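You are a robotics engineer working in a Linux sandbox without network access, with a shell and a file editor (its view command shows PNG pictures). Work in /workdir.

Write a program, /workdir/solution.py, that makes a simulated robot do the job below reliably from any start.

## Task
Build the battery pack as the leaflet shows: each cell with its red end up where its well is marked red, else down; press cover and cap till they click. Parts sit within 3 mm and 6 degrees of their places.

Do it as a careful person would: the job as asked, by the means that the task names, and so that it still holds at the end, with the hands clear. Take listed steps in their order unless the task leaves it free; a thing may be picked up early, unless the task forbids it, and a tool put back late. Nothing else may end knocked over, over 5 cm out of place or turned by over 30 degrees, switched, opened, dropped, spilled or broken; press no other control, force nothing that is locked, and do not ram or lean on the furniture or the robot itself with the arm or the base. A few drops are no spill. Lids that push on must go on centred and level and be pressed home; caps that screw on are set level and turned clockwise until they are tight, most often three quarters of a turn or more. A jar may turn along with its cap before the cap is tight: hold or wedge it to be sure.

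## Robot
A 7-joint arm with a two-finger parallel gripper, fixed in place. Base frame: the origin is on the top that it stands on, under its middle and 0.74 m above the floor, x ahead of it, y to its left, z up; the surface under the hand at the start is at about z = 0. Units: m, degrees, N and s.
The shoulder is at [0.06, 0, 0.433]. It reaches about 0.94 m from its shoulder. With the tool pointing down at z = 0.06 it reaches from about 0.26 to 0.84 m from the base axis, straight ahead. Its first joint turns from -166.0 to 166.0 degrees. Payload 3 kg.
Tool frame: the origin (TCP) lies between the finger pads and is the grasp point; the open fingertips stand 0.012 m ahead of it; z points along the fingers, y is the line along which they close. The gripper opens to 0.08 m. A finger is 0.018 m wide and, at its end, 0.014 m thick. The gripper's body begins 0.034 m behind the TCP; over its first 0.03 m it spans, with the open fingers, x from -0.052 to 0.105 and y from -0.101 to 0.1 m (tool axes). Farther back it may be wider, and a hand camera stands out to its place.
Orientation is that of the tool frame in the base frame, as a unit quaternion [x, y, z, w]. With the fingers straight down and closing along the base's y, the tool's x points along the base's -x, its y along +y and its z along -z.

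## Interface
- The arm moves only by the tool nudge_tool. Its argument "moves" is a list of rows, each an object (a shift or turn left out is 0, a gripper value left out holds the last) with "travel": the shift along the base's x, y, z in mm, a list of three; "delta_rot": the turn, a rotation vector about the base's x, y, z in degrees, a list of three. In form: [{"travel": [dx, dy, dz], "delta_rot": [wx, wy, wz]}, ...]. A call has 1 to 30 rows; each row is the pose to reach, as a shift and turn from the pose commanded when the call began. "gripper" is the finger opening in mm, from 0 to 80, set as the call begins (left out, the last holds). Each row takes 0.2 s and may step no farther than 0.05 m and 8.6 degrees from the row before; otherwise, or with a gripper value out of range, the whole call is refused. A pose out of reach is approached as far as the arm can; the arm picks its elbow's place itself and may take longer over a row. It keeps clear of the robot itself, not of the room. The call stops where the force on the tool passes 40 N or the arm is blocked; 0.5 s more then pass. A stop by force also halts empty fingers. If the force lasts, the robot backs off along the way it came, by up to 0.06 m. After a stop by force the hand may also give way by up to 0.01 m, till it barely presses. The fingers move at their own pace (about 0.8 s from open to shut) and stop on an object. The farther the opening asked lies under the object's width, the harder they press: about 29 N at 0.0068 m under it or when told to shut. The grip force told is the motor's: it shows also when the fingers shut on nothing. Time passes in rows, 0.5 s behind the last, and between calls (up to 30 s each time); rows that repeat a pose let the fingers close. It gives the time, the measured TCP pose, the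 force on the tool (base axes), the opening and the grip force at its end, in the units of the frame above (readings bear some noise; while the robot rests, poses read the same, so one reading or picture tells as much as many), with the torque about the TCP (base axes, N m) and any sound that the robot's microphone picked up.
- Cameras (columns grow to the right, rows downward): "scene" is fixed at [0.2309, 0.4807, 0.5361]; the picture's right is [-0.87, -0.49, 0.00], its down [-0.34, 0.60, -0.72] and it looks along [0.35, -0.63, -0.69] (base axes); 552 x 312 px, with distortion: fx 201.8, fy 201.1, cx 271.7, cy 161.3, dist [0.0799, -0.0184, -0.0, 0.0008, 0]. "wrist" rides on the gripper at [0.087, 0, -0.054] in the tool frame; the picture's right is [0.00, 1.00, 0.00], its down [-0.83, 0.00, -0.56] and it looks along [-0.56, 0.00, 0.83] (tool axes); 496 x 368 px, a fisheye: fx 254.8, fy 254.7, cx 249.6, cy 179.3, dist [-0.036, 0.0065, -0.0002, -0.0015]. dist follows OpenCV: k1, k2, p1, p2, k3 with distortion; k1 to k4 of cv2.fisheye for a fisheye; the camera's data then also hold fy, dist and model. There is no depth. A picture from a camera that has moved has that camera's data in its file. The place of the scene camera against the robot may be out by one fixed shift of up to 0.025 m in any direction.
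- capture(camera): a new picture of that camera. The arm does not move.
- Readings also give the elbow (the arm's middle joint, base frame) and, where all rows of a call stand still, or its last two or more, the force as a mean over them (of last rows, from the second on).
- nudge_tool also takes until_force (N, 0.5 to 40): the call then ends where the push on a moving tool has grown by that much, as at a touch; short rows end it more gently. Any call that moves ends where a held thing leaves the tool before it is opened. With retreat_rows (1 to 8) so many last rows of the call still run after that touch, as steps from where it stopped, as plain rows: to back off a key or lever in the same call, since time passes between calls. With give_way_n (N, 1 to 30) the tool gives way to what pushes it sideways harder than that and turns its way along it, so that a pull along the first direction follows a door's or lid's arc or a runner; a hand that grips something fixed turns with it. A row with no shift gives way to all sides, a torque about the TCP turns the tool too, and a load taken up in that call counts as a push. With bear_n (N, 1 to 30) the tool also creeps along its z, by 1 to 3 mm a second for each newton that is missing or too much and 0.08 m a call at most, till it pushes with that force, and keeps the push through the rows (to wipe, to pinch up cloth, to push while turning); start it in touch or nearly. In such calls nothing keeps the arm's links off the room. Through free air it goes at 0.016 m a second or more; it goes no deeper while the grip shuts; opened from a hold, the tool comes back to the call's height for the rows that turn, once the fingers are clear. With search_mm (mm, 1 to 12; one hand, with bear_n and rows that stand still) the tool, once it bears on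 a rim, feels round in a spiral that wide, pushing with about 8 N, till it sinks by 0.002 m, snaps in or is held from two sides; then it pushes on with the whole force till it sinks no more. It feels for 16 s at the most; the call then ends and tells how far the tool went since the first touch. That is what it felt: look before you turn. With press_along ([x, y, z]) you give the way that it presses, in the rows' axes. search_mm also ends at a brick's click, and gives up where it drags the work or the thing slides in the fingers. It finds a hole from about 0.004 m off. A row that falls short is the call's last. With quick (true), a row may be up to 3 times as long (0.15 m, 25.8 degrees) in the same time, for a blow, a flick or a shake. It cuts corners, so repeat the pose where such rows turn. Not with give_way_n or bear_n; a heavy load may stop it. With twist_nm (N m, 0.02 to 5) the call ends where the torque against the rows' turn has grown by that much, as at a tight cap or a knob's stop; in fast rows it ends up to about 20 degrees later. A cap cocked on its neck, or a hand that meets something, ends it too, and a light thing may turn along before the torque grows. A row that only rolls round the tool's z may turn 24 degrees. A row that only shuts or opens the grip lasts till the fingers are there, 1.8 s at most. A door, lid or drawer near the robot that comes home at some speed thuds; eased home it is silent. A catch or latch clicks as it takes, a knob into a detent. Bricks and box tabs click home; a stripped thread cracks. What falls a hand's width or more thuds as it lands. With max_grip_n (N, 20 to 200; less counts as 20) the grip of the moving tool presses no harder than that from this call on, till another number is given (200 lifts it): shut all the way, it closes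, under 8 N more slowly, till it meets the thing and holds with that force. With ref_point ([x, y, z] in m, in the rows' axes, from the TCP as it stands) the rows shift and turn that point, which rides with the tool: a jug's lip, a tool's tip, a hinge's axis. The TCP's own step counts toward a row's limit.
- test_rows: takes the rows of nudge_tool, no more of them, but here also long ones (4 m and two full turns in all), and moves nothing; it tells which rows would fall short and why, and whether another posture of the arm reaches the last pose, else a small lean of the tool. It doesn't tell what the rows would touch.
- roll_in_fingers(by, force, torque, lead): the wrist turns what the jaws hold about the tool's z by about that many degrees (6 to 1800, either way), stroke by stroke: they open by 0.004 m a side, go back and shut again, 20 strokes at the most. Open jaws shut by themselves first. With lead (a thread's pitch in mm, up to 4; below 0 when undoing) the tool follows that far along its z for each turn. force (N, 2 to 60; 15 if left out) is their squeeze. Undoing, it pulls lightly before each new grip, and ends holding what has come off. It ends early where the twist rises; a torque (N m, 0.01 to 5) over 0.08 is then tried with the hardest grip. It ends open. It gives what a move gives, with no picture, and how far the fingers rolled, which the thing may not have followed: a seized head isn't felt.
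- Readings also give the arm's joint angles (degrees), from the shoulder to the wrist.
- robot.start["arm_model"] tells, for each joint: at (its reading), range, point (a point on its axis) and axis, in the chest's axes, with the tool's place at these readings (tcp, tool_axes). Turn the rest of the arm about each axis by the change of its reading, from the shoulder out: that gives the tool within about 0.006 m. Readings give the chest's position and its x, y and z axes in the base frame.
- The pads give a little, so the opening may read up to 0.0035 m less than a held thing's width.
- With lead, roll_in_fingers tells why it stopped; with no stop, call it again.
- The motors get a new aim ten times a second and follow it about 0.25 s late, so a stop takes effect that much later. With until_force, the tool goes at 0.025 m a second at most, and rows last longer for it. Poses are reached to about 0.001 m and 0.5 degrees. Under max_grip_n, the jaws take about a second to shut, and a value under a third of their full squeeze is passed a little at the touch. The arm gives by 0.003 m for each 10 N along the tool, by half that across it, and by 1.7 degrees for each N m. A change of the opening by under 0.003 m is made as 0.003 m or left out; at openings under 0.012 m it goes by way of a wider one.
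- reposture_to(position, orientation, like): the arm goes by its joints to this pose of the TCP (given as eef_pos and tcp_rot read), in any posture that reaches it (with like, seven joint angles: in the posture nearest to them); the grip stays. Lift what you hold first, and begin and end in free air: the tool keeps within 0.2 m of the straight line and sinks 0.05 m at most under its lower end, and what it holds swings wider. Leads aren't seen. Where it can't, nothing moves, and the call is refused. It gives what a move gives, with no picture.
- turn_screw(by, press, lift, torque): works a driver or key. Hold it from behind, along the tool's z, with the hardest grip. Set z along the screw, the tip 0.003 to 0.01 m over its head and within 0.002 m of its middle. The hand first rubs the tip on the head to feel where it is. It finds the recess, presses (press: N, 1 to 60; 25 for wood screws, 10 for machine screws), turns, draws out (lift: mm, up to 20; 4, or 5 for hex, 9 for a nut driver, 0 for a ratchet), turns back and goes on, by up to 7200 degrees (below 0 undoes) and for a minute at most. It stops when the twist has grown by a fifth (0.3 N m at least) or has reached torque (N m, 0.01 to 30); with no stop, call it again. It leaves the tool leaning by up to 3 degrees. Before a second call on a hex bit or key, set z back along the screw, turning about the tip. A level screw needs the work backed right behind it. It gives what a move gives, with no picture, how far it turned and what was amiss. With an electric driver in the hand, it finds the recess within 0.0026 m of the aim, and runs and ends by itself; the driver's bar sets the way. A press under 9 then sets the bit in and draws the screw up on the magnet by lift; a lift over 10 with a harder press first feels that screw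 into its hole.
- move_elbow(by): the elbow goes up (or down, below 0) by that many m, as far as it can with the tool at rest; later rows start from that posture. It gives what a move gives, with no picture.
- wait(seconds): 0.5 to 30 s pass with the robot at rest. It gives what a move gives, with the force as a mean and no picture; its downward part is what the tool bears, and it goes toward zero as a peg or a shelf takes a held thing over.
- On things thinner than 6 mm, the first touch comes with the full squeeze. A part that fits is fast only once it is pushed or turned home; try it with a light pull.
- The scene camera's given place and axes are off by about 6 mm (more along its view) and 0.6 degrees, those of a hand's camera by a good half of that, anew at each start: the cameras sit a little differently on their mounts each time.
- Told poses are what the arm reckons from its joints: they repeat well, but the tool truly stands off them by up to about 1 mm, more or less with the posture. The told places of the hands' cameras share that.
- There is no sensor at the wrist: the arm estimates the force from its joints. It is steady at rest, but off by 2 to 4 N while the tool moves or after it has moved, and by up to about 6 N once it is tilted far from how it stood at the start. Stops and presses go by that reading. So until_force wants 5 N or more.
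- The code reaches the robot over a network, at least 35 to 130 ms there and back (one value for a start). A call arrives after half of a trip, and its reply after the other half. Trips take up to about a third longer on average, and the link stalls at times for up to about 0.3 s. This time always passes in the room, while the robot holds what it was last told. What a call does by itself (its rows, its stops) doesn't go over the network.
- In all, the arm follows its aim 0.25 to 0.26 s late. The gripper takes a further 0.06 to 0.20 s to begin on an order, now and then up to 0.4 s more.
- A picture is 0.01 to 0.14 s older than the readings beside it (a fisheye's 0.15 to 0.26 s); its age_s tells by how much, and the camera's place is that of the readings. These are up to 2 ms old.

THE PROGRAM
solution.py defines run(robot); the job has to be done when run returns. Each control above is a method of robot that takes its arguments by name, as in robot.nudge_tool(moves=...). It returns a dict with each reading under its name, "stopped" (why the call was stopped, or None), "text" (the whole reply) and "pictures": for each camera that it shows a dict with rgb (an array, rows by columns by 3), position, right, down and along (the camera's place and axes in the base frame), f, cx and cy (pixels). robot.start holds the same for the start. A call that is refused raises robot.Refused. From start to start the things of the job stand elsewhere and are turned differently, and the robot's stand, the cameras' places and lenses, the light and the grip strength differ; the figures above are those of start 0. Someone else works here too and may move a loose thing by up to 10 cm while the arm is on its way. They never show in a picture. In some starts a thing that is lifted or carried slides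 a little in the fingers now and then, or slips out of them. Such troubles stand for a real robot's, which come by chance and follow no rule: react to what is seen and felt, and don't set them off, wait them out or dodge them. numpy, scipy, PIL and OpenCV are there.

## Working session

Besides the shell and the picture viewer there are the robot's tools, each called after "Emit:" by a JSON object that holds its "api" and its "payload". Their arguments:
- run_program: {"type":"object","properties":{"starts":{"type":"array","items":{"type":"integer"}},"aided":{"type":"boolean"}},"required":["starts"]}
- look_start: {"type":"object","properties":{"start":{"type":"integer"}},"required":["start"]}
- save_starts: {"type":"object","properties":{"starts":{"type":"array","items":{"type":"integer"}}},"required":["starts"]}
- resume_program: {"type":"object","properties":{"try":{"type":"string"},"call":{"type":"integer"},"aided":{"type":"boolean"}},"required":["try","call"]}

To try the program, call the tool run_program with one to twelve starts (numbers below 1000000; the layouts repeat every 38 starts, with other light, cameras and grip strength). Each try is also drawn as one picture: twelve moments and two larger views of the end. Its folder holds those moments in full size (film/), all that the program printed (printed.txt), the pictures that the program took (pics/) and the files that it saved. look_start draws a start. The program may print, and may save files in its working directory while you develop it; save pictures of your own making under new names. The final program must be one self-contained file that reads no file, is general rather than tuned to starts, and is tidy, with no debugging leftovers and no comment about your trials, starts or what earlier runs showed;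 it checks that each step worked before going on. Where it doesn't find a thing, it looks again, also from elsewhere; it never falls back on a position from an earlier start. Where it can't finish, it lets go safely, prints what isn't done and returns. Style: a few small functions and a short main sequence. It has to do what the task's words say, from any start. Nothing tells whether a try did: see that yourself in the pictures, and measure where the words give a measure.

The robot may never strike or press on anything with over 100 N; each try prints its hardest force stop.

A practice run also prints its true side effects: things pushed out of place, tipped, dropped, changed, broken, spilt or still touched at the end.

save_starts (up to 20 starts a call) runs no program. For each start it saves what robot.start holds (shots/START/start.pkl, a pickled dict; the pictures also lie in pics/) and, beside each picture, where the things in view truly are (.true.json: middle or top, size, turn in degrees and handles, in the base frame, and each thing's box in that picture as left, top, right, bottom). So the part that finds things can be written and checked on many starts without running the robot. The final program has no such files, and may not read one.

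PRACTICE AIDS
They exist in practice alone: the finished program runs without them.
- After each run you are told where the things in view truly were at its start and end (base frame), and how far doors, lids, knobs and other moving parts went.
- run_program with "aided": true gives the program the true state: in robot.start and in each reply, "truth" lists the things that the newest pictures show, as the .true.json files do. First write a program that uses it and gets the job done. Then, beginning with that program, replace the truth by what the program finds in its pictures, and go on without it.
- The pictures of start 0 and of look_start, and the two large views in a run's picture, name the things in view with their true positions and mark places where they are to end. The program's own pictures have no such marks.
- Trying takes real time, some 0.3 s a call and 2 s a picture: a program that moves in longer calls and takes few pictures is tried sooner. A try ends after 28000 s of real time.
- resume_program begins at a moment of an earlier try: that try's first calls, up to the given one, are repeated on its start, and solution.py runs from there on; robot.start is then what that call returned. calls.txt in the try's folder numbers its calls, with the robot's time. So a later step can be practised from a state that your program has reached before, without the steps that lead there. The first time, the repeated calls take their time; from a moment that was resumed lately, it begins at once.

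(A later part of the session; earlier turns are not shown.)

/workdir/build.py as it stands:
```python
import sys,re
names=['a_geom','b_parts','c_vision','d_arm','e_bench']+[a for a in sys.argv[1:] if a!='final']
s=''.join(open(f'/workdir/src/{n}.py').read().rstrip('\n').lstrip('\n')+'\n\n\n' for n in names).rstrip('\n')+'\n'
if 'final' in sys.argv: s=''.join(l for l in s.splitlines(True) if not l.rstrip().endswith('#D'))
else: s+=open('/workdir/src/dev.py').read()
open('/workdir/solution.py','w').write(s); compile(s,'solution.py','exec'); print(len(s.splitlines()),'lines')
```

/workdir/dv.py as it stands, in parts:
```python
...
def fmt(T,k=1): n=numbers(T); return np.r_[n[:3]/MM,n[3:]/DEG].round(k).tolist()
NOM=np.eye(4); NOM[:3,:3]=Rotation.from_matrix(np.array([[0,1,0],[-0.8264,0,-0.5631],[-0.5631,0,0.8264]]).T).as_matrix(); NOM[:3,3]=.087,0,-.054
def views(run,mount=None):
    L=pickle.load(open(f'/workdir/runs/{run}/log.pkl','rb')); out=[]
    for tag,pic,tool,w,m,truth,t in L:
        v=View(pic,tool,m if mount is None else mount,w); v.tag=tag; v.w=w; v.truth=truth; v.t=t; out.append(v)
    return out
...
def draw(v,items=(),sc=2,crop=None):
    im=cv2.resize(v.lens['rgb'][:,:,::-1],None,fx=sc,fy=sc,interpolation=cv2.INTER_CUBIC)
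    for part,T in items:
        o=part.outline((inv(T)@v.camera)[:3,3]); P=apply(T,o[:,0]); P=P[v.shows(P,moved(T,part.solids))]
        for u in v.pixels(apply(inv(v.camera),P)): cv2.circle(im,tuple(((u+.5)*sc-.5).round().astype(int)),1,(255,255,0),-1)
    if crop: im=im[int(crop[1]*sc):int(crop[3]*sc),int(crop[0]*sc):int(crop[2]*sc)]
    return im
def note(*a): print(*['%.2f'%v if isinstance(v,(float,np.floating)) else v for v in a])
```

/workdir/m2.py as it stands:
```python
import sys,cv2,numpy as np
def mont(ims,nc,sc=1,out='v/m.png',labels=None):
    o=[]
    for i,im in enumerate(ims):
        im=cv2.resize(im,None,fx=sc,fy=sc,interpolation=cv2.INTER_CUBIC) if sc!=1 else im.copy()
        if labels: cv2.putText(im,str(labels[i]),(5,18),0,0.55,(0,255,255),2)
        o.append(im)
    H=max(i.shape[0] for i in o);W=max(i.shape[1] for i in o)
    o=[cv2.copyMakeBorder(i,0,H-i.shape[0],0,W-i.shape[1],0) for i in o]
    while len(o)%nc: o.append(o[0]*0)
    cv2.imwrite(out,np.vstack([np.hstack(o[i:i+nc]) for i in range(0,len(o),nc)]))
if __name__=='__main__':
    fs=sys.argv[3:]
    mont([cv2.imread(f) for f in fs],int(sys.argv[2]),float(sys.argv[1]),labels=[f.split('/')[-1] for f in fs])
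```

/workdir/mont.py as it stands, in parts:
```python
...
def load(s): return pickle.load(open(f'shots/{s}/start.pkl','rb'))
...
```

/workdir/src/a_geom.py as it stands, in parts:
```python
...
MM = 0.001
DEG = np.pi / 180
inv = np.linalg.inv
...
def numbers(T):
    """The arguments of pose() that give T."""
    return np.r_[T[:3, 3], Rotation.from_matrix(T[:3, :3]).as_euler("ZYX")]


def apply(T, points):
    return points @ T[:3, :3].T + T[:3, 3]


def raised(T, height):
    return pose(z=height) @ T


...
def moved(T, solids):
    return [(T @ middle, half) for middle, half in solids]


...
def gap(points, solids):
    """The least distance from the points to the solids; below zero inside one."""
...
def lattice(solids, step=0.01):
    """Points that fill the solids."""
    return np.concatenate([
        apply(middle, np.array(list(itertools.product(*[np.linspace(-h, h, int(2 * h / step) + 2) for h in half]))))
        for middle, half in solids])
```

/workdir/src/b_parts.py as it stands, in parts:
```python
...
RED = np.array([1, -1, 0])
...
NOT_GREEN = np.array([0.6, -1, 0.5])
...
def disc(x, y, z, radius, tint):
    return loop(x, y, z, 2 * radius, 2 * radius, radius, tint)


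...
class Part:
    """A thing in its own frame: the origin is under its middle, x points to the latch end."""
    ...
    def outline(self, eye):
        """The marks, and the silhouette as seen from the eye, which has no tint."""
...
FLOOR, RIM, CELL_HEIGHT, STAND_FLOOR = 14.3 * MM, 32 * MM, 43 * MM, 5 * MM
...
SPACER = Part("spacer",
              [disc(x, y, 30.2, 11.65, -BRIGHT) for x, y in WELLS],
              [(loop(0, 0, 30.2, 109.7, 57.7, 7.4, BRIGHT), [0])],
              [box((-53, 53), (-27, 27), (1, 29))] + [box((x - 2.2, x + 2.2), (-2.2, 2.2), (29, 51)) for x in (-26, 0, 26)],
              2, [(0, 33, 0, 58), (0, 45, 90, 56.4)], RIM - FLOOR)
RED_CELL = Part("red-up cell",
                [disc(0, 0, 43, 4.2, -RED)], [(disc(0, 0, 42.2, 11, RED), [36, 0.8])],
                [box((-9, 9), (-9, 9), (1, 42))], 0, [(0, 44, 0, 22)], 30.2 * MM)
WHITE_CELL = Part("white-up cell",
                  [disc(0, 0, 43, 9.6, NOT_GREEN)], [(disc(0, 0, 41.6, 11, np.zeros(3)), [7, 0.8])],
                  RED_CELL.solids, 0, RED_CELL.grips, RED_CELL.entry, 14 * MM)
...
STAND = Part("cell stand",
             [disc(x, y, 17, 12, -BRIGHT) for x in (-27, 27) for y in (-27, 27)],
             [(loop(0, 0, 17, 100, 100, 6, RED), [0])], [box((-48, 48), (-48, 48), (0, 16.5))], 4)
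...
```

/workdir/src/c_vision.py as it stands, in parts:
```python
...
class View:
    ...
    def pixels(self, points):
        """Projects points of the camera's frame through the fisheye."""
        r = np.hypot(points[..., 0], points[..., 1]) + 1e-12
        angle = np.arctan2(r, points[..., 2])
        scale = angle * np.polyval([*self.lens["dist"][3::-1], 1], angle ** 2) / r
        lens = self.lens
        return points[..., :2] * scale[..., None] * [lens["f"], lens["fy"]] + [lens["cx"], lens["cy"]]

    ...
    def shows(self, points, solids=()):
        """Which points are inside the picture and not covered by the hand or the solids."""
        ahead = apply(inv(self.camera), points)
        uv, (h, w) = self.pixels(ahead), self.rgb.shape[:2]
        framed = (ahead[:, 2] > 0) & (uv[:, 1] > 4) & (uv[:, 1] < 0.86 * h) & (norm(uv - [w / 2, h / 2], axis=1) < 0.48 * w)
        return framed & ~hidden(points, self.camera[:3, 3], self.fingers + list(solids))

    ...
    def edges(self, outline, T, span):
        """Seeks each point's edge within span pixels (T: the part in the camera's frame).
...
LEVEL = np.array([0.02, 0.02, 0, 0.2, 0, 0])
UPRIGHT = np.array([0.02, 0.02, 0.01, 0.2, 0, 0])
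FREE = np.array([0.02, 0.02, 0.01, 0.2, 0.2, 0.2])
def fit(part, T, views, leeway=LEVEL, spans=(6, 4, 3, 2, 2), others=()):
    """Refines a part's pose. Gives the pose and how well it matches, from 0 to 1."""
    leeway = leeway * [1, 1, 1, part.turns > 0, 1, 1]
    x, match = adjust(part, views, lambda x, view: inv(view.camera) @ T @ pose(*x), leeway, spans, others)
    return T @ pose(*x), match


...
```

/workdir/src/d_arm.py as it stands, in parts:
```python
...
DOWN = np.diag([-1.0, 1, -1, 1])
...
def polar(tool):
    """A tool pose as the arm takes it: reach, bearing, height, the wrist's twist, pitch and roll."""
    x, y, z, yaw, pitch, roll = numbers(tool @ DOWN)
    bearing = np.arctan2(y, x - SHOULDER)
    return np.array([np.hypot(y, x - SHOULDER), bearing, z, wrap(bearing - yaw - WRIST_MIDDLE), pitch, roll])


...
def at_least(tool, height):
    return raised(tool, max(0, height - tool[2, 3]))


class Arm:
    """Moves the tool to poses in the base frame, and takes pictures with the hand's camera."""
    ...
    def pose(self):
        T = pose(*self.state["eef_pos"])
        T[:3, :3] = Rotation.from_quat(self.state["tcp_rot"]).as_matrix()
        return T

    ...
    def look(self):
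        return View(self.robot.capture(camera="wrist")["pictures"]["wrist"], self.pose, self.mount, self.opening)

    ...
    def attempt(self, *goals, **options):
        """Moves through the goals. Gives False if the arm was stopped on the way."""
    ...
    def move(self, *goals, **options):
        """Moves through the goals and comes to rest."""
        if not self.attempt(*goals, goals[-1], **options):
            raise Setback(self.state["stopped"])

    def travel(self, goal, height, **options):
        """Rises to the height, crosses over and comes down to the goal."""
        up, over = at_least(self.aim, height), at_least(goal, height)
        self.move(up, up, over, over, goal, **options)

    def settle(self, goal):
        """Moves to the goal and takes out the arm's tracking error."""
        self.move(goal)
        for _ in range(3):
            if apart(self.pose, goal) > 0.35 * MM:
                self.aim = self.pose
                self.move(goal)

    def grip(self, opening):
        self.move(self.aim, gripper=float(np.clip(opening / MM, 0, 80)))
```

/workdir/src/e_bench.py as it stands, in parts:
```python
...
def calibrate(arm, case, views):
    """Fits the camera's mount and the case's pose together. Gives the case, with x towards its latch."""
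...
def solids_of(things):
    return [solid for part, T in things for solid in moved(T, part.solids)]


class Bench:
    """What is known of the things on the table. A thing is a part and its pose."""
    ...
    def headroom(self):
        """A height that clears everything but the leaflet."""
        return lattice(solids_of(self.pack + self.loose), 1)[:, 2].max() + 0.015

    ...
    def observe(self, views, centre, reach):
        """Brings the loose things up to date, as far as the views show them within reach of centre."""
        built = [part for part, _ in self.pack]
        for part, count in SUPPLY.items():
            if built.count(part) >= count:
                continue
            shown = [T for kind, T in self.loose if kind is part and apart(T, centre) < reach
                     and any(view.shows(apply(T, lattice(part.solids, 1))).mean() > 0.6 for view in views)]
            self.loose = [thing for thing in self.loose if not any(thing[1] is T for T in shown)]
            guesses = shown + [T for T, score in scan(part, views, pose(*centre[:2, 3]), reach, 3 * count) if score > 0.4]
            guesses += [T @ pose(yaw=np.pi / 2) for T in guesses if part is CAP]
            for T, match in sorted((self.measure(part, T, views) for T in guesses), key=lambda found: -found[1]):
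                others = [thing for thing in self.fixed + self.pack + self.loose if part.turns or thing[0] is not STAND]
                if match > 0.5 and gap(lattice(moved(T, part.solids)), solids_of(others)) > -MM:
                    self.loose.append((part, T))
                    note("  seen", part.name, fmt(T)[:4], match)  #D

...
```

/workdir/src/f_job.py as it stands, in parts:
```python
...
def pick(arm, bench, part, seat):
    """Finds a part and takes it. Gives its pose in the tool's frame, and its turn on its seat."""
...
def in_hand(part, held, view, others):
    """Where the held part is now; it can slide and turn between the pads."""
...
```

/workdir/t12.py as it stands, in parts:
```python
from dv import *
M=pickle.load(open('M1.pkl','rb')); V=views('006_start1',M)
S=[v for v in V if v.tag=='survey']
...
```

```bash
cd /workdir && cut -c1-230 runs/009_start0/notes.txt | grep -v "  seen" ; echo; cut -c1-230 runs/009_start7/notes.txt | grep -v "  seen" | tail -42
```

```text
[1] find case [405.8, 254.3, 4.2, -179.6, 0.0, 0.0] 0.43 0.80
[5] find case [403.6, 252.1, 1.1, 0.1, 0.0, 0.0] 0.70 0.50
[9] calib [-4.1, 1.5, 2.7, 0.1, -0.3, -0.3] [410.4, 250.7, 0.0, 0.0, 0.0, 0.0] 0.80
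[9] find leaflet [353.7, 480.9, 1.4, -0.1, 0.0, 0.0] 0.83 0.99
[9] == spacer [0.0, 0.0, 14.3]
[9]   plan spacer [260.2, 77.1, -0.0, 150.9] grasp [0.0, 0.0, 33.0, 0.0, 0.0, 0.0] cost 0.73 twists [-85.  81.]
[10]   plan spacer [260.8, 76.1, -0.0, 150.9] grasp [0.0, 0.0, 33.0, 0.0, 0.0, 0.0] cost 0.58 twists [-85.  81.]
[10]    mv t=56 {'until_force': 10} err [-0.3 -0.2 -0.3]   F [0.8, 0.1, -0.4] w 75.90 0.10
[11]   near [261.3, 75.8, -0.0, 151.0] 0.84
[11]    mv t=57 {'until_force': 8} err [-0.3  0.1  0. ]   F [-0.3, 1.0, 0.9] w 75.90 0.00
[11]    mv t=59 {'gripper': 0.0} err [-0.3  0.1  0.1]   F [-0.2, 1.0, 1.2] w 56.80 29.10
[12]   gripped [0.1, -0.2, -0.1, 0.1, -0.1, 0.1] 0.77
[13]   in hand [-0.7  0.4 -0.2] 0.81
[13]   track case [-0.0, -0.1, 0.0, 0.0] 0.83
[13]    mv t=68 {'until_force': 10} err [ 0.1  0.1 -0.1]   F [0.3, -0.9, -0.6] w 56.80 28.80
[13]    mv t=70 {'until_force': 6} err [-0.1 -0.2  4.9] stopped in row 1: the force on the tool changed by as much as was asked; the commanded pose now lies on the row's line, as far along as the tool got  F [-1.0, 0.8, -1.8] w 56
[13]    mv t=74 {'bear_n': 10, 'search_mm': 3, 'press_along': [0, 0, -1]} err [-2.4  1.3 -9.5] stopped in row 2: it sank and bears again, or is held from two sides; the commanded pose is now the measured one {'the tool went since 
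[14]   in hand [ 0.3 -0.4 -5.2] 0.84
[14]   entered [2.7, 1.2, 9.0, -0.3, -9.7, 0.3]
[15]   in hand [ 0.3 -0.4 -5.3] 0.87
[15]   track case [-0.0, 0.3, 0.0, -0.1] 0.21
[15]    mv t=77 {'until_force': 10} err [ 0.3  0.  -0.1]   F [-0.8, 0.7, -1.3] w 56.80 29.00
[15]    mv t=81 {'until_force': 6} err [0.3 0.4 4.5] stopped in row 1: the force on the tool changed by as much as was asked; the commanded pose now lies on the row's line, as far along as the tool got  F [0.3, 0.4, -2.1] w 56.80 
[15]    mv t=84 {'bear_n': 10, 'search_mm': 3, 'press_along': [0, 0, -1]} err [ 2.   0.7 -9.1] stopped in row 2: it sank and bears again, or is held from two sides; the commanded pose is now the measured one {'the tool went since 
[16]   in hand [-1.2 -0.1  6.3] 0.85
[16]   entered [-2.5, 1.1, 8.5, 0.3, 9.2, 0.0]
[17]   in hand [-1.1 -0.1  6.3] 0.86
[17]   track case [-0.1, 0.0, -0.0, -0.0] 0.46
[17]    mv t=87 {'until_force': 10} err [ 0.1  0.6 -0.3]   F [0.2, -0.1, -1.8] w 56.80 28.60
[17]    mv t=92 {'until_force': 6} err [-0.2  0.7  0.6]   F [-0.6, 0.0, -2.2] w 56.80 29.10
[18]   in hand [ 0.5 -0.4  0.4] 0.84
[18]   entered [-0.4, 0.7, 13.3, -0.0, 0.4, -0.0]
[18]    mv t=93 {'until_force': 6} err [0.  0.6 0.9] stopped in row 1: the force on the tool changed by as much as was asked; the commanded pose now lies on the row's line, as far along as the tool got  F [0.1, 1.6, 0.3] w 56.80 2
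[19]   seated [0.4, 0.3, -0.8, -0.2, -0.1, -0.1] 0.96
[19] == red-up cell [-39.0, 13.0, 0.0]
[19]   plan red-up cell [302.6, 410.6, 0.0, -0.0] grasp [0.0, 0.0, 44.0, 90.0, 0.0, 0.0] cost 0.29 twists [ 14. -35.]
[20]   plan red-up cell [302.3, 411.2, 0.0, -0.0] grasp [0.0, 0.0, 44.0, 90.0, 0.0, 0.0] cost 0.17 twists [ 14. -35.]
[20]    mv t=105 {'until_force': 10} err [-0.5  0.1 -0. ]   F [1.8, 0.5, 0.0] w 39.90 0.10
[21]   near [302.2, 411.1, 0.0, -0.0] 0.55
[21]    mv t=107 {'until_force': 8} err [-0.3 -0.3 -0.2]   F [-0.7, -0.1, 0.2] w 39.90 0.10
[21]    mv t=108 {'gripper': 0.0} err [-0.3 -0.3 -0.2]   F [-0.7, -0.2, 0.3] w 21.50 29.70
[22]   gripped [0.0, -0.5, 0.2, -0.3, -0.1, 0.1] 0.46
[23]   in hand [ 1.  -0.7 -1.1] 0.53
[23]   track spacer [0.1, -0.3, 14.3, -0.1] 0.96
[23]    mv t=113 {'until_force': 10} err [ 0.2 -0.4  0. ]   F [0.0, 0.8, -1.4] w 21.50 29.10
[23]    mv t=118 {'until_force': 6} err [ 0.  -0.1  0. ]   F [0.8, 0.5, -1.7] w 21.50 28.90
[24]   in hand [ 3.4 -2.5 -0.2] 0.56
[24]   entered [0.1, -3.6, 27.7, 0.2, -0.1, -0.2]
[24]    mv t=120 {'until_force': 6} err [-0.2  0.1  0.5] stopped in row 1: the force on the tool changed by as much as was asked; the commanded pose now lies on the row's line, as far along as the tool got  F [-0.5, 0.3, 0.7] w 21
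[25]   seated [0.3, 0.2, 0.0, 0.0, 0.0, -0.0] 0.83
[25] == red-up cell [-13.0, -13.0, 0.0]
[25]   plan red-up cell [538.9, 398.0, 0.0, -0.0] grasp [0.0, 0.0, 44.0, 120.0, 0.0, 0.0] cost 0.51 twists [-35. -10.]
[26]   plan red-up cell [538.6, 398.1, 0.0, -0.0] grasp [0.0, 0.0, 44.0, 120.0, 0.0, 0.0] cost 0.50 twists [-35. -10.]
[26]    mv t=131 {'until_force': 10} err [-0.4 -0.2 -0. ]   F [-0.2, 0.3, 0.0] w 40.30 0.10
[27]   near [538.3, 398.2, 0.0, -0.0] 0.73
[27]    mv t=133 {'until_force': 8} err [-0.1  0.1 -0.3]   F [-0.1, 0.1, 0.3] w 40.30 0.00
[27]    mv t=134 {'gripper': 0.0} err [-0.1  0.1 -0.4]   F [0.0, 0.2, 0.3] w 21.50 28.70
[28]   gripped [-0.5, -0.2, 0.4, -0.1, -0.1, 0.1] 0.62
[29]   in hand [ 1.3 -0.9 -1. ] 0.72
[29]   track spacer [0.1, -0.2, 14.3, -0.1] 0.94
[29]    mv t=139 {'until_force': 10} err [ 0.1  0.5 -0.2]   F [0.6, 0.1, -0.4] w 21.50 29.20
[29]    mv t=143 {'until_force': 6} err [-0.3 -0.   0.3]   F [1.1, -0.6, -1.5] w 21.50 29.30
[30]   in hand [ 3.  -2.1  0.6] 0.69
[30]   entered [1.6, -3.2, 27.6, 0.2, -0.5, -0.6]
[30]    mv t=145 {'until_force': 6} err [-0.3 -0.   0.7] stopped in row 1: the force on the tool changed by as much as was asked; the commanded pose now lies on the row's line, as far along as the tool got  F [-0.3, 0.6, -0.1] w 2
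[31]   seated [0.0, -0.8, 0.0, -0.0, 0.0, -0.0] 0.85
[31] == red-up cell [13.0, 13.0, 0.0]
[31]   plan red-up cell [209.1, 213.2, 5.0, 0.0] grasp [0.0, 0.0, 44.0, 60.0, 0.0, 0.0] cost 0.57 twists [40. -9.]
[32]   plan red-up cell [210.2, 216.2, 0.0, -0.0] grasp [0.0, 0.0, 44.0, 60.0, 0.0, 0.0] cost 0.49 twists [40. -9.]
[32]    mv t=156 {'until_force': 10} err [ 0.6 -0.3 -0.6]   F [0.2, 0.0, 0.0] w 40.30 0.00
[33]   near [211.1, 219.2, 0.0, -0.0] 0.42
[33]    mv t=158 {'until_force': 8} err [ 0.3  0.1 -0.5]   F [-1.2, -0.7, 0.3] w 40.30 0.10
[33]    mv t=159 {'gripper': 0.0} err [ 0.2  0.1 -0.4]   F [-1.1, -0.8, 0.3] w 21.50 29.70
[34]   gripped [-1.0, -0.8, 0.4, -0.0, -0.1, -0.4] 0.20
[35]   in hand [ 5.1 -5.  -0.1] 0.44
[35]   track spacer [-0.0, -0.5, 14.3, -0.1] 0.93
[35]    mv t=164 {'until_force': 10} err [-0.1 -0.1 -0.4]   F [0.1, 0.4, -0.4] w 21.50 29.10
[35]    mv t=166 {'until_force': 6} err [ 0.4 -0.1 -0.2]   F [-0.4, 0.6, -1.4] w 21.50 28.90
[36]   in hand [-1.8  0.9 -3.7] 0.53
[36]   entered [2.4, 3.7, 23.7, -0.2, -1.9, 3.5]
[37]   in hand [ 0.4 -0.4 -1. ] 0.41
[37]   track spacer [0.5, -0.7, 14.3, -0.1] 0.88
[37]    mv t=169 {'until_force': 10} err [ 0.2  0.3 -0.2]   F [0.6, 1.3, -0.9] w 21.50 29.40
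[37]    mv t=171 {'until_force': 6} err [ 0.3  0.3 -0.2]   F [0.2, 1.2, -2.0] w 21.50 29.30
[38]   in hand [-1.8  0.8 -4. ] 0.53
[38]   entered [2.3, 3.6, 23.8, -0.2, -2.0, 3.7]
[39]   in hand [ 0.3 -0.3 -0.9] 0.46
[39]   track spacer [0.7, -1.0, 14.3, -0.2] 0.88
[39]    mv t=173 {'until_force': 10} err [-0.2  0.3 -0.4]   F [1.3, 1.1, -0.7] w 21.50 28.90
[39]    mv t=175 {'until_force': 6} err [ 0.2  0.3 -0.5]   F [-0.5, 1.6, -0.8] w 21.50 29.00
[40]   in hand [-1.8  0.8 -4.3] 0.57
[40]   entered [2.0, 3.2, 23.5, -0.1, -2.1, 4.0]
[41]   in hand [ 0.1 -0.2 -1. ] 0.46
[41]   track spacer [1.0, -1.6, 14.3, -0.2] 0.88
[41]    mv t=178 {'until_force': 10} err [-0.3  0.1 -0.2]   F [-0.1, 0.5, -2.2] w 21.50 28.70
[41]    mv t=180 {'until_force': 6} err [0.1 0.4 4.5] stopped in row 1: the force on the tool changed by as much as was asked; the commanded pose now lies on the row's line, as far along as the tool got  F [0.4, -0.3, -1.6] w 21.5
[41]    mv t=190 {'bear_n': 10, 'search_mm': 3, 'press_along': [0, 0, -1]} err [  0.3   1.4 -26. ] stopped in row 2: it sank and bears again, or is held from two sides; the commanded pose is now the measured one {'the tool went si
[42]   in hand [ 7.7 -5.2  4.7] 0.48
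[42]   entered [-5.0, -9.6, 9.4, -1.1, 1.6, -3.8]
[42] cpu 28.40

[34]   in hand [ 1.2 -1.2 -0.5] 0.81
[34]   track spacer [1.6, 0.7, 14.3, -0.2] 0.92
[34]    mv t=166 {'until_force': 10} err [ 0.8 -0.  -0.3]   F [-0.1, -0.3, -0.3] w 21.10 40.00
[34]    mv t=171 {'until_force': 6} err [ 0.1 -0.2  3.6] stopped in row 1: the force on the tool changed by as much as was asked; the commanded pose now lies on the row's line, as far along as the tool got  F [-0.3, -0.1, 0.1] w 2
[34]    mv t=179 {'bear_n': 10, 'search_mm': 3, 'press_along': [0, 0, -1]} err [  3.1   0.6 -29. ] stopped in row 2: it sank and bears again, or is held from two sides; the commanded pose is now the measured one {'the tool went si
[35]   in hand [ 1.5 -1.5 -1.6] 0.79
[35]   entered [1.0, -2.0, 1.3, 0.0, -2.3, -0.2]
[36]   in hand [ 1.5 -1.5 -1.3] 0.69
[36]   track spacer [1.6, 1.3, 14.3, -0.2] 0.12
[36]    mv t=182 {'until_force': 10} err [ 0.3 -0.1 -0.1]   F [-0.3, 0.1, -1.3] w 21.10 40.30
[36]    mv t=187 {'until_force': 6} err [-0.  -0.8  4.5] stopped in row 1: the force on the tool changed by as much as was asked; the commanded pose now lies on the row's line, as far along as the tool got  F [-0.8, 0.9, 0.0] w 21
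[36]    mv t=198 {'bear_n': 10, 'search_mm': 3, 'press_along': [0, 0, -1]} err [  0.2   3.3 -31. ] stopped in row 2: it sank and bears again, or is held from two sides; the commanded pose is now the measured one {'the tool went si
[37]   in hand [ 1.4 -2.5  0.3] 0.71
[37]   entered [1.4, 0.4, -1.3, 0.4, -0.2, -0.7]
[37]    mv t=199 {'until_force': 6} err [ 0.   0.  -0.3]   F [0.5, -0.1, 0.9] w 21.10 40.40
[38]   seated [0.1, -1.3, 0.0, -0.0, 0.0, 0.0] 0.91
[38] == red-up cell [39.0, -13.0, 0.0]
[38]   plan red-up cell [97.1, -224.8, 0.0, -0.0] grasp [0.0, 0.0, 44.0, -60.0, 0.0, 0.0] cost 0.20 twists [24. 14.]
[39]   plan red-up cell [96.9, -224.5, 0.0, -0.0] grasp [0.0, 0.0, 44.0, -60.0, 0.0, 0.0] cost 0.13 twists [24. 14.]
[39]    mv t=212 {'until_force': 10} err [0.3 0.2 0.3]   F [-0.9, 0.8, -0.3] w 40.00 0.10
[40]   near [97.2, -225.1, 0.0, 0.0] 0.76
[40]    mv t=213 {'until_force': 8} err [-0.  -0.3  0.2]   F [-1.5, 0.2, 0.9] w 40.00 0.10
[40]    mv t=215 {'gripper': 0.0} err [-0.  -0.3  0.2]   F [-1.4, 0.3, 0.9] w 21.10 40.10
[41]   gripped [0.1, 0.2, -0.2, -0.2, 0.1, -0.2] 0.60
[42]   in hand [ 1.7 -1.4 -0.7] 0.93
[42]   track spacer [1.8, 0.1, 14.3, -0.3] 0.73
[42]    mv t=221 {'until_force': 10} err [ 0.3  0.2 -0.2]   F [-1.5, -0.1, -0.4] w 21.10 40.20
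[42]    mv t=223 {'until_force': 6} err [ 0.  -0.   0.2]   F [1.2, 0.2, -1.2] w 21.10 39.70
[43]   in hand [ 1.7 -1.3 -0.6] 0.92
[43]   entered [0.3, -0.1, 25.4, 0.2, -0.4, -0.1]
[43]    mv t=225 {'until_force': 6} err [0.1 0.1 0.7] stopped in row 1: the force on the tool changed by as much as was asked; the commanded pose now lies on the row's line, as far along as the tool got  F [-0.4, 0.7, 0.5] w 21.10
[44]   seated [0.1, -0.5, 0.0, -0.0, 0.0, -0.0] 0.88
[44] == white-up cell [-39.0, -13.0, 0.0]
[44]   plan white-up cell [191.8, -140.7, -0.0, -0.0] grasp [0.0, 0.0, 44.0, -30.0, 15.0, 0.0] cost 1.73 twists [ 28. -31.]
[45]   plan white-up cell [187.4, -143.0, -0.0, -0.0] grasp [0.0, 0.0, 44.0, -30.0, 15.0, 0.0] cost 1.70 twists [ 27. -31.]
[45]    mv t=238 {'until_force': 10} err [-0.5  0.1  0.3]   F [-0.7, 1.2, -0.1] w 40.30 0.00
[46]   near [189.7, -143.6, 0.0, -0.0] 0.45
[46]    mv t=240 {'until_force': 8} err [-0.  -0.4 -0.3]   F [-1.8, 0.4, 0.2] w 40.30 0.00
[46]    mv t=241 {'gripper': 0.0} err [-0.  -0.4 -0.4]   F [-1.7, 0.4, 0.3] w 21.40 39.50
[47]   gripped [-3.3, -1.0, -0.5, 0.3, -0.2, 0.2] 0.03
[48]   in hand [-3.1 -2.   1.2] 0.32
[48] cpu 32.86
```

```bash
cd /workdir && cat > show.py <<'E'
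from dv import *
run=sys.argv[1]; V=views(run); idx=[int(a) for a in sys.argv[4:]]
mont([draw(V[i-1],[],float(sys.argv[3])) for i in idx],int(sys.argv[2]),labels=[f'{i} {V[i-1].tag}' for i in idx])
E
python show.py 009_start0 3 1 13 14 17 18 22 23 24 32 35
```

```text
(no output)
```

View /workdir/v/m.png

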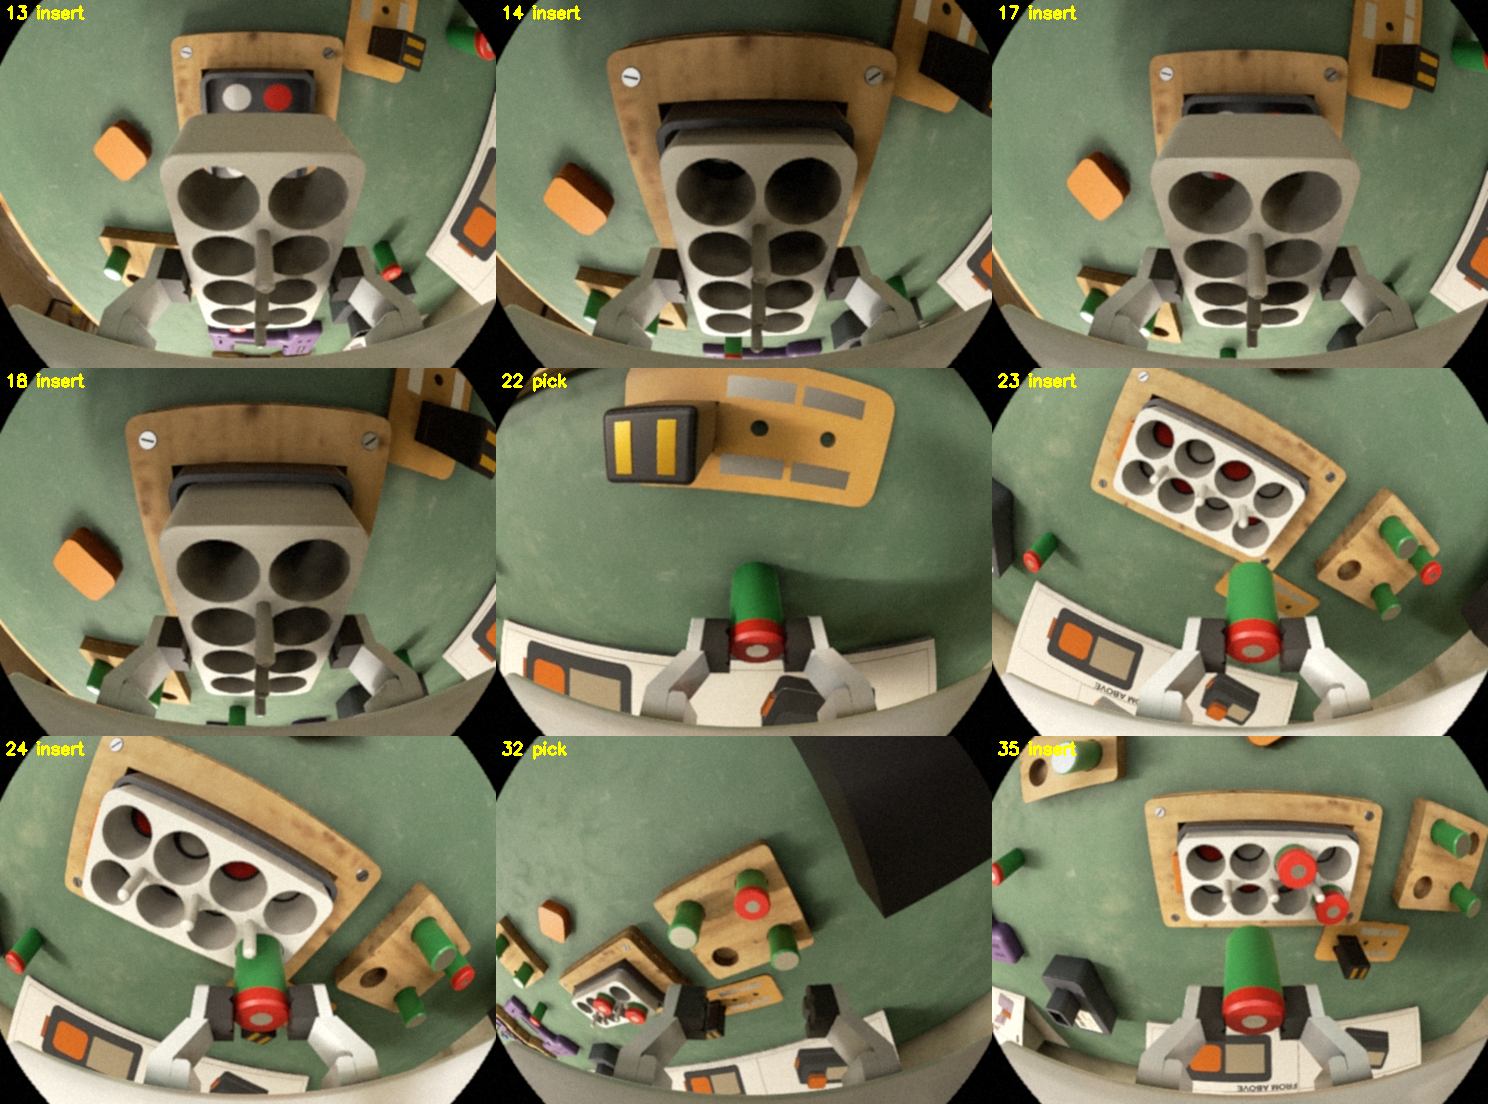

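```bash
cd /workdir && grep -n "seen" runs/009_start0/notes.txt | cut -c1-100 | awk '{$1=$1};1' | head -60 | paste - - ; cat > t14.py <<'E'
from dv import *
ims=[]
for run,i,xy in (('009_start0',22,(.302,.411)),('009_start0',28,(.538,.398)),('009_start7',41,(.097,-.225))):
    V=views(run); g=V[i-1]; T,m=fit(RED_CELL,pose(*xy),[g]); H=inv(g.tool)@T
    for k in (-1,0,1):
        v=V[i-1+k]; A=T if k<1 else v.tool@H
        B,m=fit(RED_CELL,A,[v],UPRIGHT); print(run,k,fmt(inv(A)@B)[:3],round(m,2),v.lens['f'],v.lens['cx'],v.lens['dist'])
        u=v.pixels(apply(inv(v.camera)@A,np.array([0,0,.025]))).astype(int)
        ims.append(draw(v,[(RED_CELL,A)],4,(u[0]-55,u[1]-55,u[0]+55,u[1]+60)))
mont(ims,3)
E
python t14.py
```

```text
5:[9] seen cell stand [559.2, 129.5, 0.0, 87.7] 0.83	6:[9] seen cell stand [237.0, 239.3, 0.0, 87.7] 0.75
7:[9] seen spacer [260.2, 77.1, -0.0, 150.9] 0.74	8:[9] seen cover [640.2, 421.7, 0.0, -92.6] 0.66
9:[9] seen link board [301.8, 338.6, 0.0, -6.4] 0.84	10:[9] seen link board [276.0, 341.5, 0.0, 173.8] 0.60
11:[9] seen red-up cell [302.6, 410.6, 0.0, -0.0] 0.85	12:[9] seen red-up cell [538.9, 398.0, 0.0, -0.0] 0.84
13:[9] seen red-up cell [658.7, 228.5, 0.0, -0.0] 0.76	14:[9] seen red-up cell [209.1, 213.2, 5.0, 0.0] 0.73
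15:[9] seen white-up cell [532.4, 157.4, 5.0, -0.0] 0.61	16:[9] seen white-up cell [531.3, 103.5, 5.0, 0.0] 0.58
17:[9] seen white-up cell [211.7, 268.8, 5.0, 0.0] 0.53	18:[9] seen cap [411.0, 143.4, 0.0, 35.1] 0.80
21:[10] seen spacer [260.8, 76.1, -0.0, 150.9] 0.98	22:[10] seen white-up cell [262.9, 211.2, 5.0, 0.0] 0.59
53:[20] seen link board [301.5, 339.1, 0.0, -6.3] 1.00	54:[20] seen link board [276.5, 341.9, 0.0, 173.8] 0.66
55:[20] seen red-up cell [302.3, 411.2, 0.0, -0.0] 0.70	72:[26] seen cover [639.9, 421.5, -0.0, -92.7] 0.71
73:[26] seen red-up cell [538.6, 398.1, 0.0, -0.0] 0.92	90:[32] seen link board [302.3, 339.5, -0.0, -6.3] 0.81
91:[32] seen link board [277.2, 342.4, -0.0, 173.5] 0.59	92:[32] seen red-up cell [210.2, 216.2, 0.0, -0.0] 0.65
93:[32] seen white-up cell [212.8, 272.2, 0.0, -0.0] 0.69	94:[32] seen white-up cell [266.3, 213.7, -0.0, -0.0] 0.60
009_start0 -1 [1.0, -1.0, 1.2] 0.68 254.8 249.6 [-0.036   0.0065 -0.0002 -0.0015]
009_start0 0 [0.3, -2.6, 1.9] 0.52 254.8 249.6 [-0.036   0.0065 -0.0002 -0.0015]
009_start0 1 [0.4, 0.2, 0.2] 0.72 254.8 249.6 [-0.036   0.0065 -0.0002 -0.0015]
009_start0 -1 [0.6, -0.8, 1.3] 0.89 254.8 249.6 [-0.036   0.0065 -0.0002 -0.0015]
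009_start0 0 [0.4, -0.7, 0.8] 0.72 254.8 249.6 [-0.036   0.0065 -0.0002 -0.0015]
009_start0 1 [0.3, -0.6, 0.5] 0.72 254.8 249.6 [-0.036   0.0065 -0.0002 -0.0015]
009_start7 -1 [-0.3, 1.5, 1.1] 0.82 254.8 249.6 [-0.036   0.0065 -0.0002 -0.0015]
009_start7 0 [-0.7, 1.2, 1.1] 0.73 254.8 249.6 [-0.036   0.0065 -0.0002 -0.0015]
009_start7 1 [-0.6, 1.0, 1.1] 0.82 254.8 249.6 [-0.036   0.0065 -0.0002 -0.0015]
```

View /workdir/v/m.png

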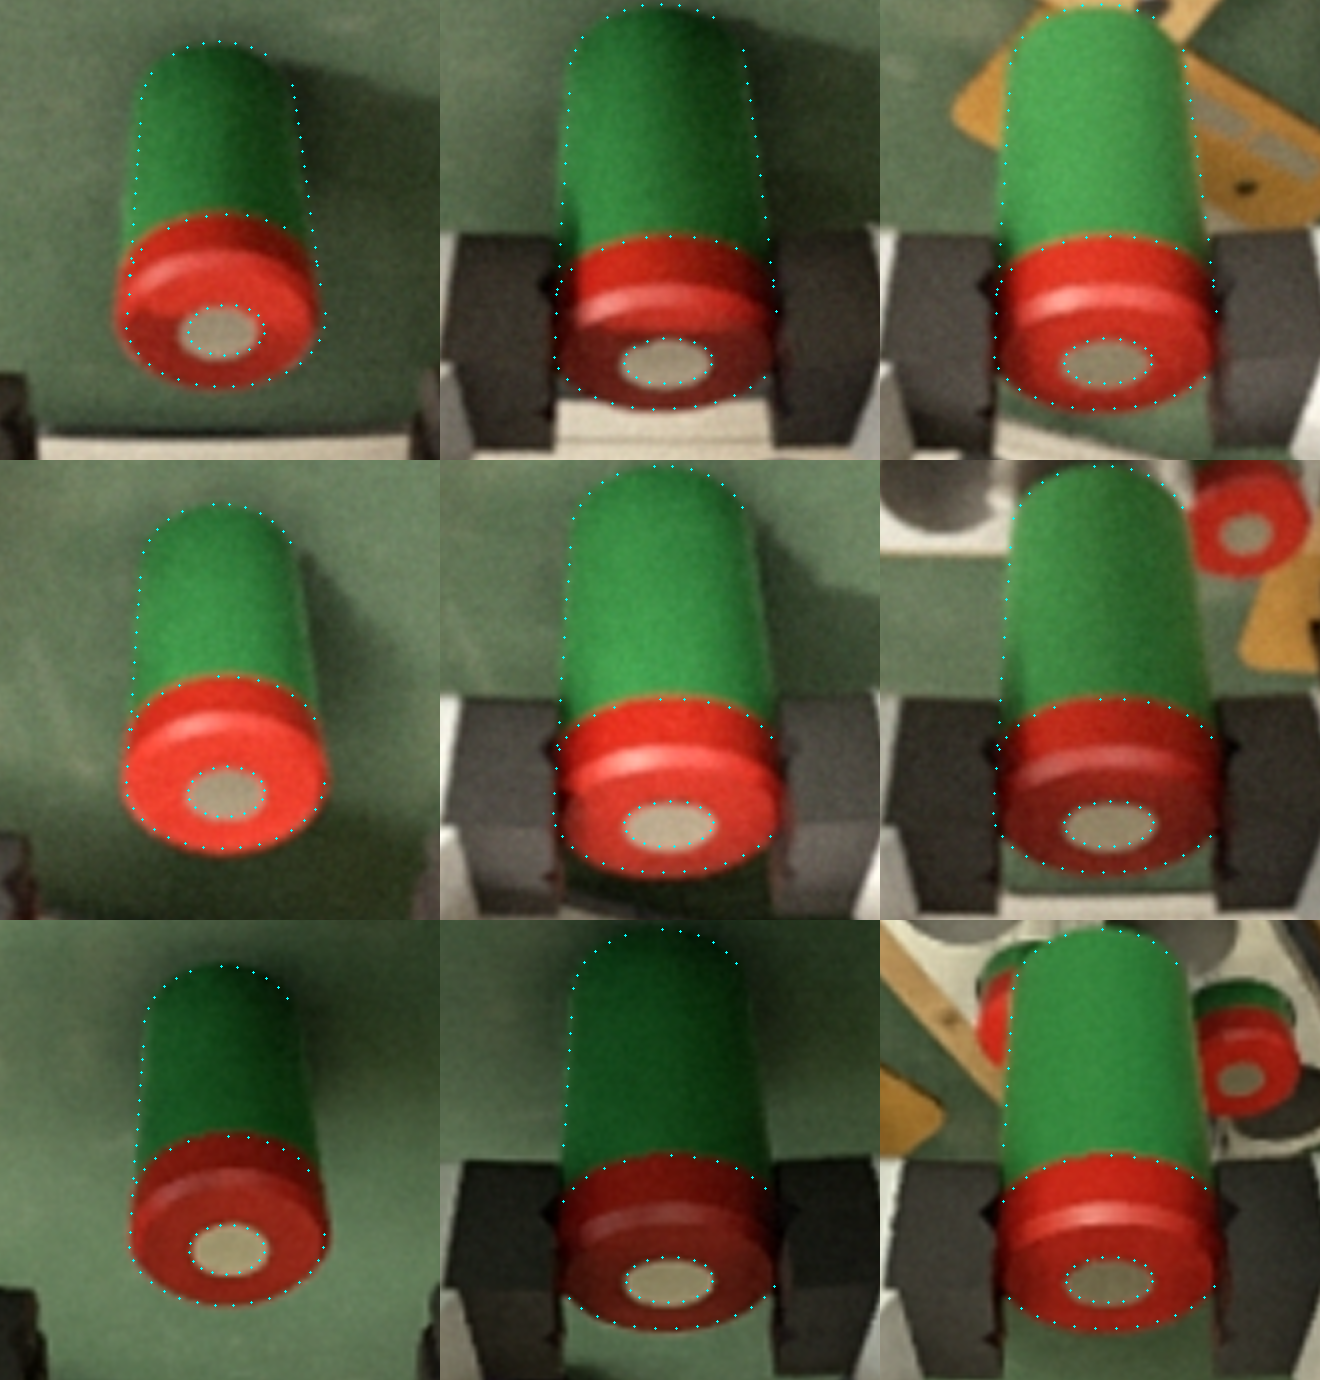

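```bash
cd /workdir && cat > t15.py <<'E'
from dv import *
from scipy.optimize import least_squares
M=pickle.load(open('M1.pkl','rb'))
V1=views('006_start1'); 
class A: mount=NOM
for v in V1: v.camera=v.tool@NOM
calibrate(A,pose(.4605,.2),V1[:8]); V1=views('006_start1',A.mount)
V0=views('009_start0'); V7=views('009_start7')
def red(p): return Part('r',[disc(0,0,43,p[0],-RED)],[(disc(0,0,p[1],p[2],RED),[p[3],p[4]])],RED_CELL.solids,0)
def white(p): return Part('w',[disc(0,0,43,p[0],NOT_GREEN)],[(disc(0,0,p[1],p[2],np.zeros(3)),[p[3],p[4]])],RED_CELL.solids,0)
def go(mk,p,obs):
    p=np.array(p,float)
    for it in range(3):
        part=mk(p); data=[]
        for v,T,oth in obs:
            T,m=fit(part,T,[v],LEVEL,(4,3,2,2),oth)
            eye=(inv(T)@v.camera)[:3,3]; o=part.outline(eye); sel=v.shows(apply(T,o[:,0]),moved(T,part.solids)+oth)
            goal,ac,w=v.edges(o[sel],inv(v.camera)@T,2)
            P=o[sel,0]; r=np.hypot(P[:,0],P[:,1]); z=P[:,2]
            grp=np.where(abs(z-.043)<1e-6,0,np.where(abs(z-p[1]*MM)<1e-6,1,np.where(abs(z-p[3]*MM)<1e-6,3,np.where(abs(z-p[4]*MM)<1e-6,4,2))))
            data.append((v,T,P,grp,goal,ac,w,m))
        def res(q):
            out=[]
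            for k,(v,T,P,grp,goal,ac,w,m) in enumerate(data):
                Q=P.copy(); Q[:,:2]*=np.where(grp==0,q[0]/p[0],q[2]/p[2])[:,None]
                for g in (1,3,4): Q[grp==g,2]=q[g]*MM
                Q[:,:2]+=q[5+2*k:7+2*k]*MM
                out.append(w*((v.pixels(apply(inv(v.camera)@T,Q))-goal)*ac).sum(1))
            return np.concatenate(out)
        r=least_squares(res,np.r_[p,np.zeros(2*len(data))],loss='cauchy',f_scale=.5); p=r.x[:5]; print(p.round(2),np.mean([d[-1] for d in data]).round(2))
    part=mk(p); print([round(float((inv(T)@fit(part,T,[v],UPRIGHT,(4,3,2,2),oth)[0])[2,3]/MM),1) for v,T,oth in obs])
obs=[]
def under(g,z=0): return pose(*g.tool[:2,3],z)
for V,idx in ((V1,(16,22,28,34)),(V0,(21,27)),(V7,[i for i,v in enumerate(V7) if v.tag=='pick' and v.w<.023][:4])):
    for i in idx:
        T=fit(RED_CELL,under(V[i]),[V[i]])[0]
        obs+=[(V[i-1],T,[]),(V[i],T,[]),(V[i+1],V[i+1].tool@inv(V[i].tool)@T,[])]
go(red,[4.2,42.2,11,36,.8],obs)
obs=[]
for i in (40,46,52,58):
    T=under(V1[i],.005); st=moved(under(V1[i]),STAND.solids); T=fit(WHITE_CELL,T,[V1[i]],others=st)[0]
    obs+=[(V1[i-1],T,st),(V1[i],T,st),(V1[i+1],V1[i+1].tool@inv(V1[i].tool)@T,[])]
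go(white,[9.6,41.6,11,7,.8],obs)
E
python t15.py
```

```text
calib [-0.5, -1.1, -3.9, -0.2, 0.1, -0.2] [461.1, 199.5, 0.0, -0.1, 0.0, 0.0] 0.85
[ 4.32 42.05 11.13 35.29  0.12] 0.69
[ 4.33 42.03 11.15 35.3   0.12] 0.85
[ 4.33 42.02 11.16 35.31  0.13] 0.85
[-0.8, -0.3, -0.2, -0.4, -0.1, 0.3, -0.7, -0.2, -0.0, -0.6, -0.3, -0.2, -0.2, 0.1, -0.5, 0.1, 0.0, 0.1, 0.1, -0.0, 0.0, -0.9, 0.2, 0.1, 0.3, 0.6, 0.4, 0.1, 0.4, 0.5]
[ 9.28 42.01 11.06  6.79  0.42] 0.6
[ 9.28 41.97 11.14  6.89  0.5 ] 0.74
[ 9.28 41.95 11.17  6.9   0.55] 0.73
[-0.7, -0.3, -0.0, -0.7, -0.3, -0.1, -0.5, 1.8, 0.3, -0.9, 0.8, 0.2]
```

```bash
cd /workdir && python - <<'E'
s=open('src/b_parts.py').read()
s=s.replace("[disc(0, 0, 43, 4.2, -RED)], [(disc(0, 0, 42.2, 11, RED), [36, 0.8])]","[disc(0, 0, 43, 4.3, -RED)], [(disc(0, 0, 42, 11.15, RED), [35.3, 0.2])]")
s=s.replace("[disc(0, 0, 43, 9.6, NOT_GREEN)], [(disc(0, 0, 41.6, 11, np.zeros(3)), [7, 0.8])]","[disc(0, 0, 43, 9.3, NOT_GREEN)], [(disc(0, 0, 42, 11.15, np.zeros(3)), [7, 0.5])]")
open('src/b_parts.py','w').write(s)
s=open('src/e_bench.py').read()
s=s.replace('''                others = [thing for thing in self.fixed + self.pack + self.loose if part.turns or thing[0] is not STAND]
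                if match > 0.5 and gap(lattice(moved(T, part.solids)), solids_of(others)) > -MM:''','''                others = [(kind, at) for kind, at in self.fixed + self.pack + self.loose if {kind.turns, part.turns} != {0, 4}]
                if match > 0.5 and gap(lattice(moved(T, part.solids)), solids_of(others)) > MM / 2:''')
open('src/e_bench.py','w').write(s)
E
cat > src/x_fit.py <<'E'
def run(robot):
    arm = Arm(robot)
    bench = Bench(arm)
    seat = raised(bench.case, FLOOR)
    part = SPACER
    held, turn = pick(arm, bench, part, seat)
    seat = seat @ turn
    height = bench.headroom() + inv(held)[2, 3]
    arm.travel(at_least(seat @ inv(held), height), height)
    def trial(held, dx, dy):
        goal = seat @ pose(dx * MM, dy * MM) @ inv(held)
        arm.settle(raised(goal, part.entry + 0.003))
        a = fmt(inv(seat) @ arm.pose @ held)
        ok = arm.attempt(raised(goal, part.entry - 0.004), until_force=6)
        b = fmt(inv(seat) @ arm.pose @ held); F = arm.state['wrist_force'], arm.state['wrist_torque']
        v = arm.look(); h2 = in_hand(part, held, v, solids_of(bench.pack))
        c = fmt(inv(seat) @ arm.pose @ h2)
        note('TRIAL', dx, dy, ok, a[:2], b[:4], c[2:], F)
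        arm.move(raised(arm.aim, 0.008))
        return h2, ok and abs(c[4]) < 1 and abs(c[5]) < 1
    good = (0, 0)
    for dx, dy in [(0, y) for y in (-1.2, -.8, -.4, 0, .4, .8, 1.2, 1.6)] + [(x, .3) for x in (-.4, .4, -.8, .8)]:
        held, ok = trial(held, dx, dy)
        if ok: good = dx, dy
    for k in range(3):
        held, ok = trial(held, *good)
        if ok: break
    arm.move(raised(arm.aim, -.008), until_force=6); arm.attempt(raised(arm.aim, -.015), until_force=6)
    arm.grip(.066); arm.move(raised(arm.aim, .04))
    T, m = fit(part, seat, [arm.look()], FREE, others=solids_of(bench.pack)); note('seated', fmt(inv(seat) @ T), m)
    g = min((pose(0, 0, .045, a * DEG) @ DOWN for a in (90, 270)), key=lambda g: abs(polar(seat @ g)[3]))
    T = pose(*T[:2, 3], FLOOR, numbers(T)[3])
    arm.move(raised(T @ g, .04), gripper=74); arm.move(T @ g, until_force=8); arm.grip(0)
    T, m = fit(part, T, [arm.look()], LEVEL, others=solids_of(bench.pack)); note('pin gripped', fmt(inv(seat) @ T), m)
    held = inv(arm.pose) @ T
    arm.move(raised(arm.aim, .03))
    T, m = fit(part, arm.pose @ held, [arm.look()], FREE, others=solids_of(bench.pack)); note('lifted', fmt(inv(arm.pose @ held) @ T), m)
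    for dx, dy in [(0, y) for y in (-1.2, -.8, -.4, 0, .4, .8, 1.2)] + [(x, 0) for x in (-1.6, -1.2, -.8, -.4, .4, .8, 1.2, 1.6)]:
        held, ok = trial(held, dx, dy)
E
python build.py f_job x_fit
```

```text
789 lines
```

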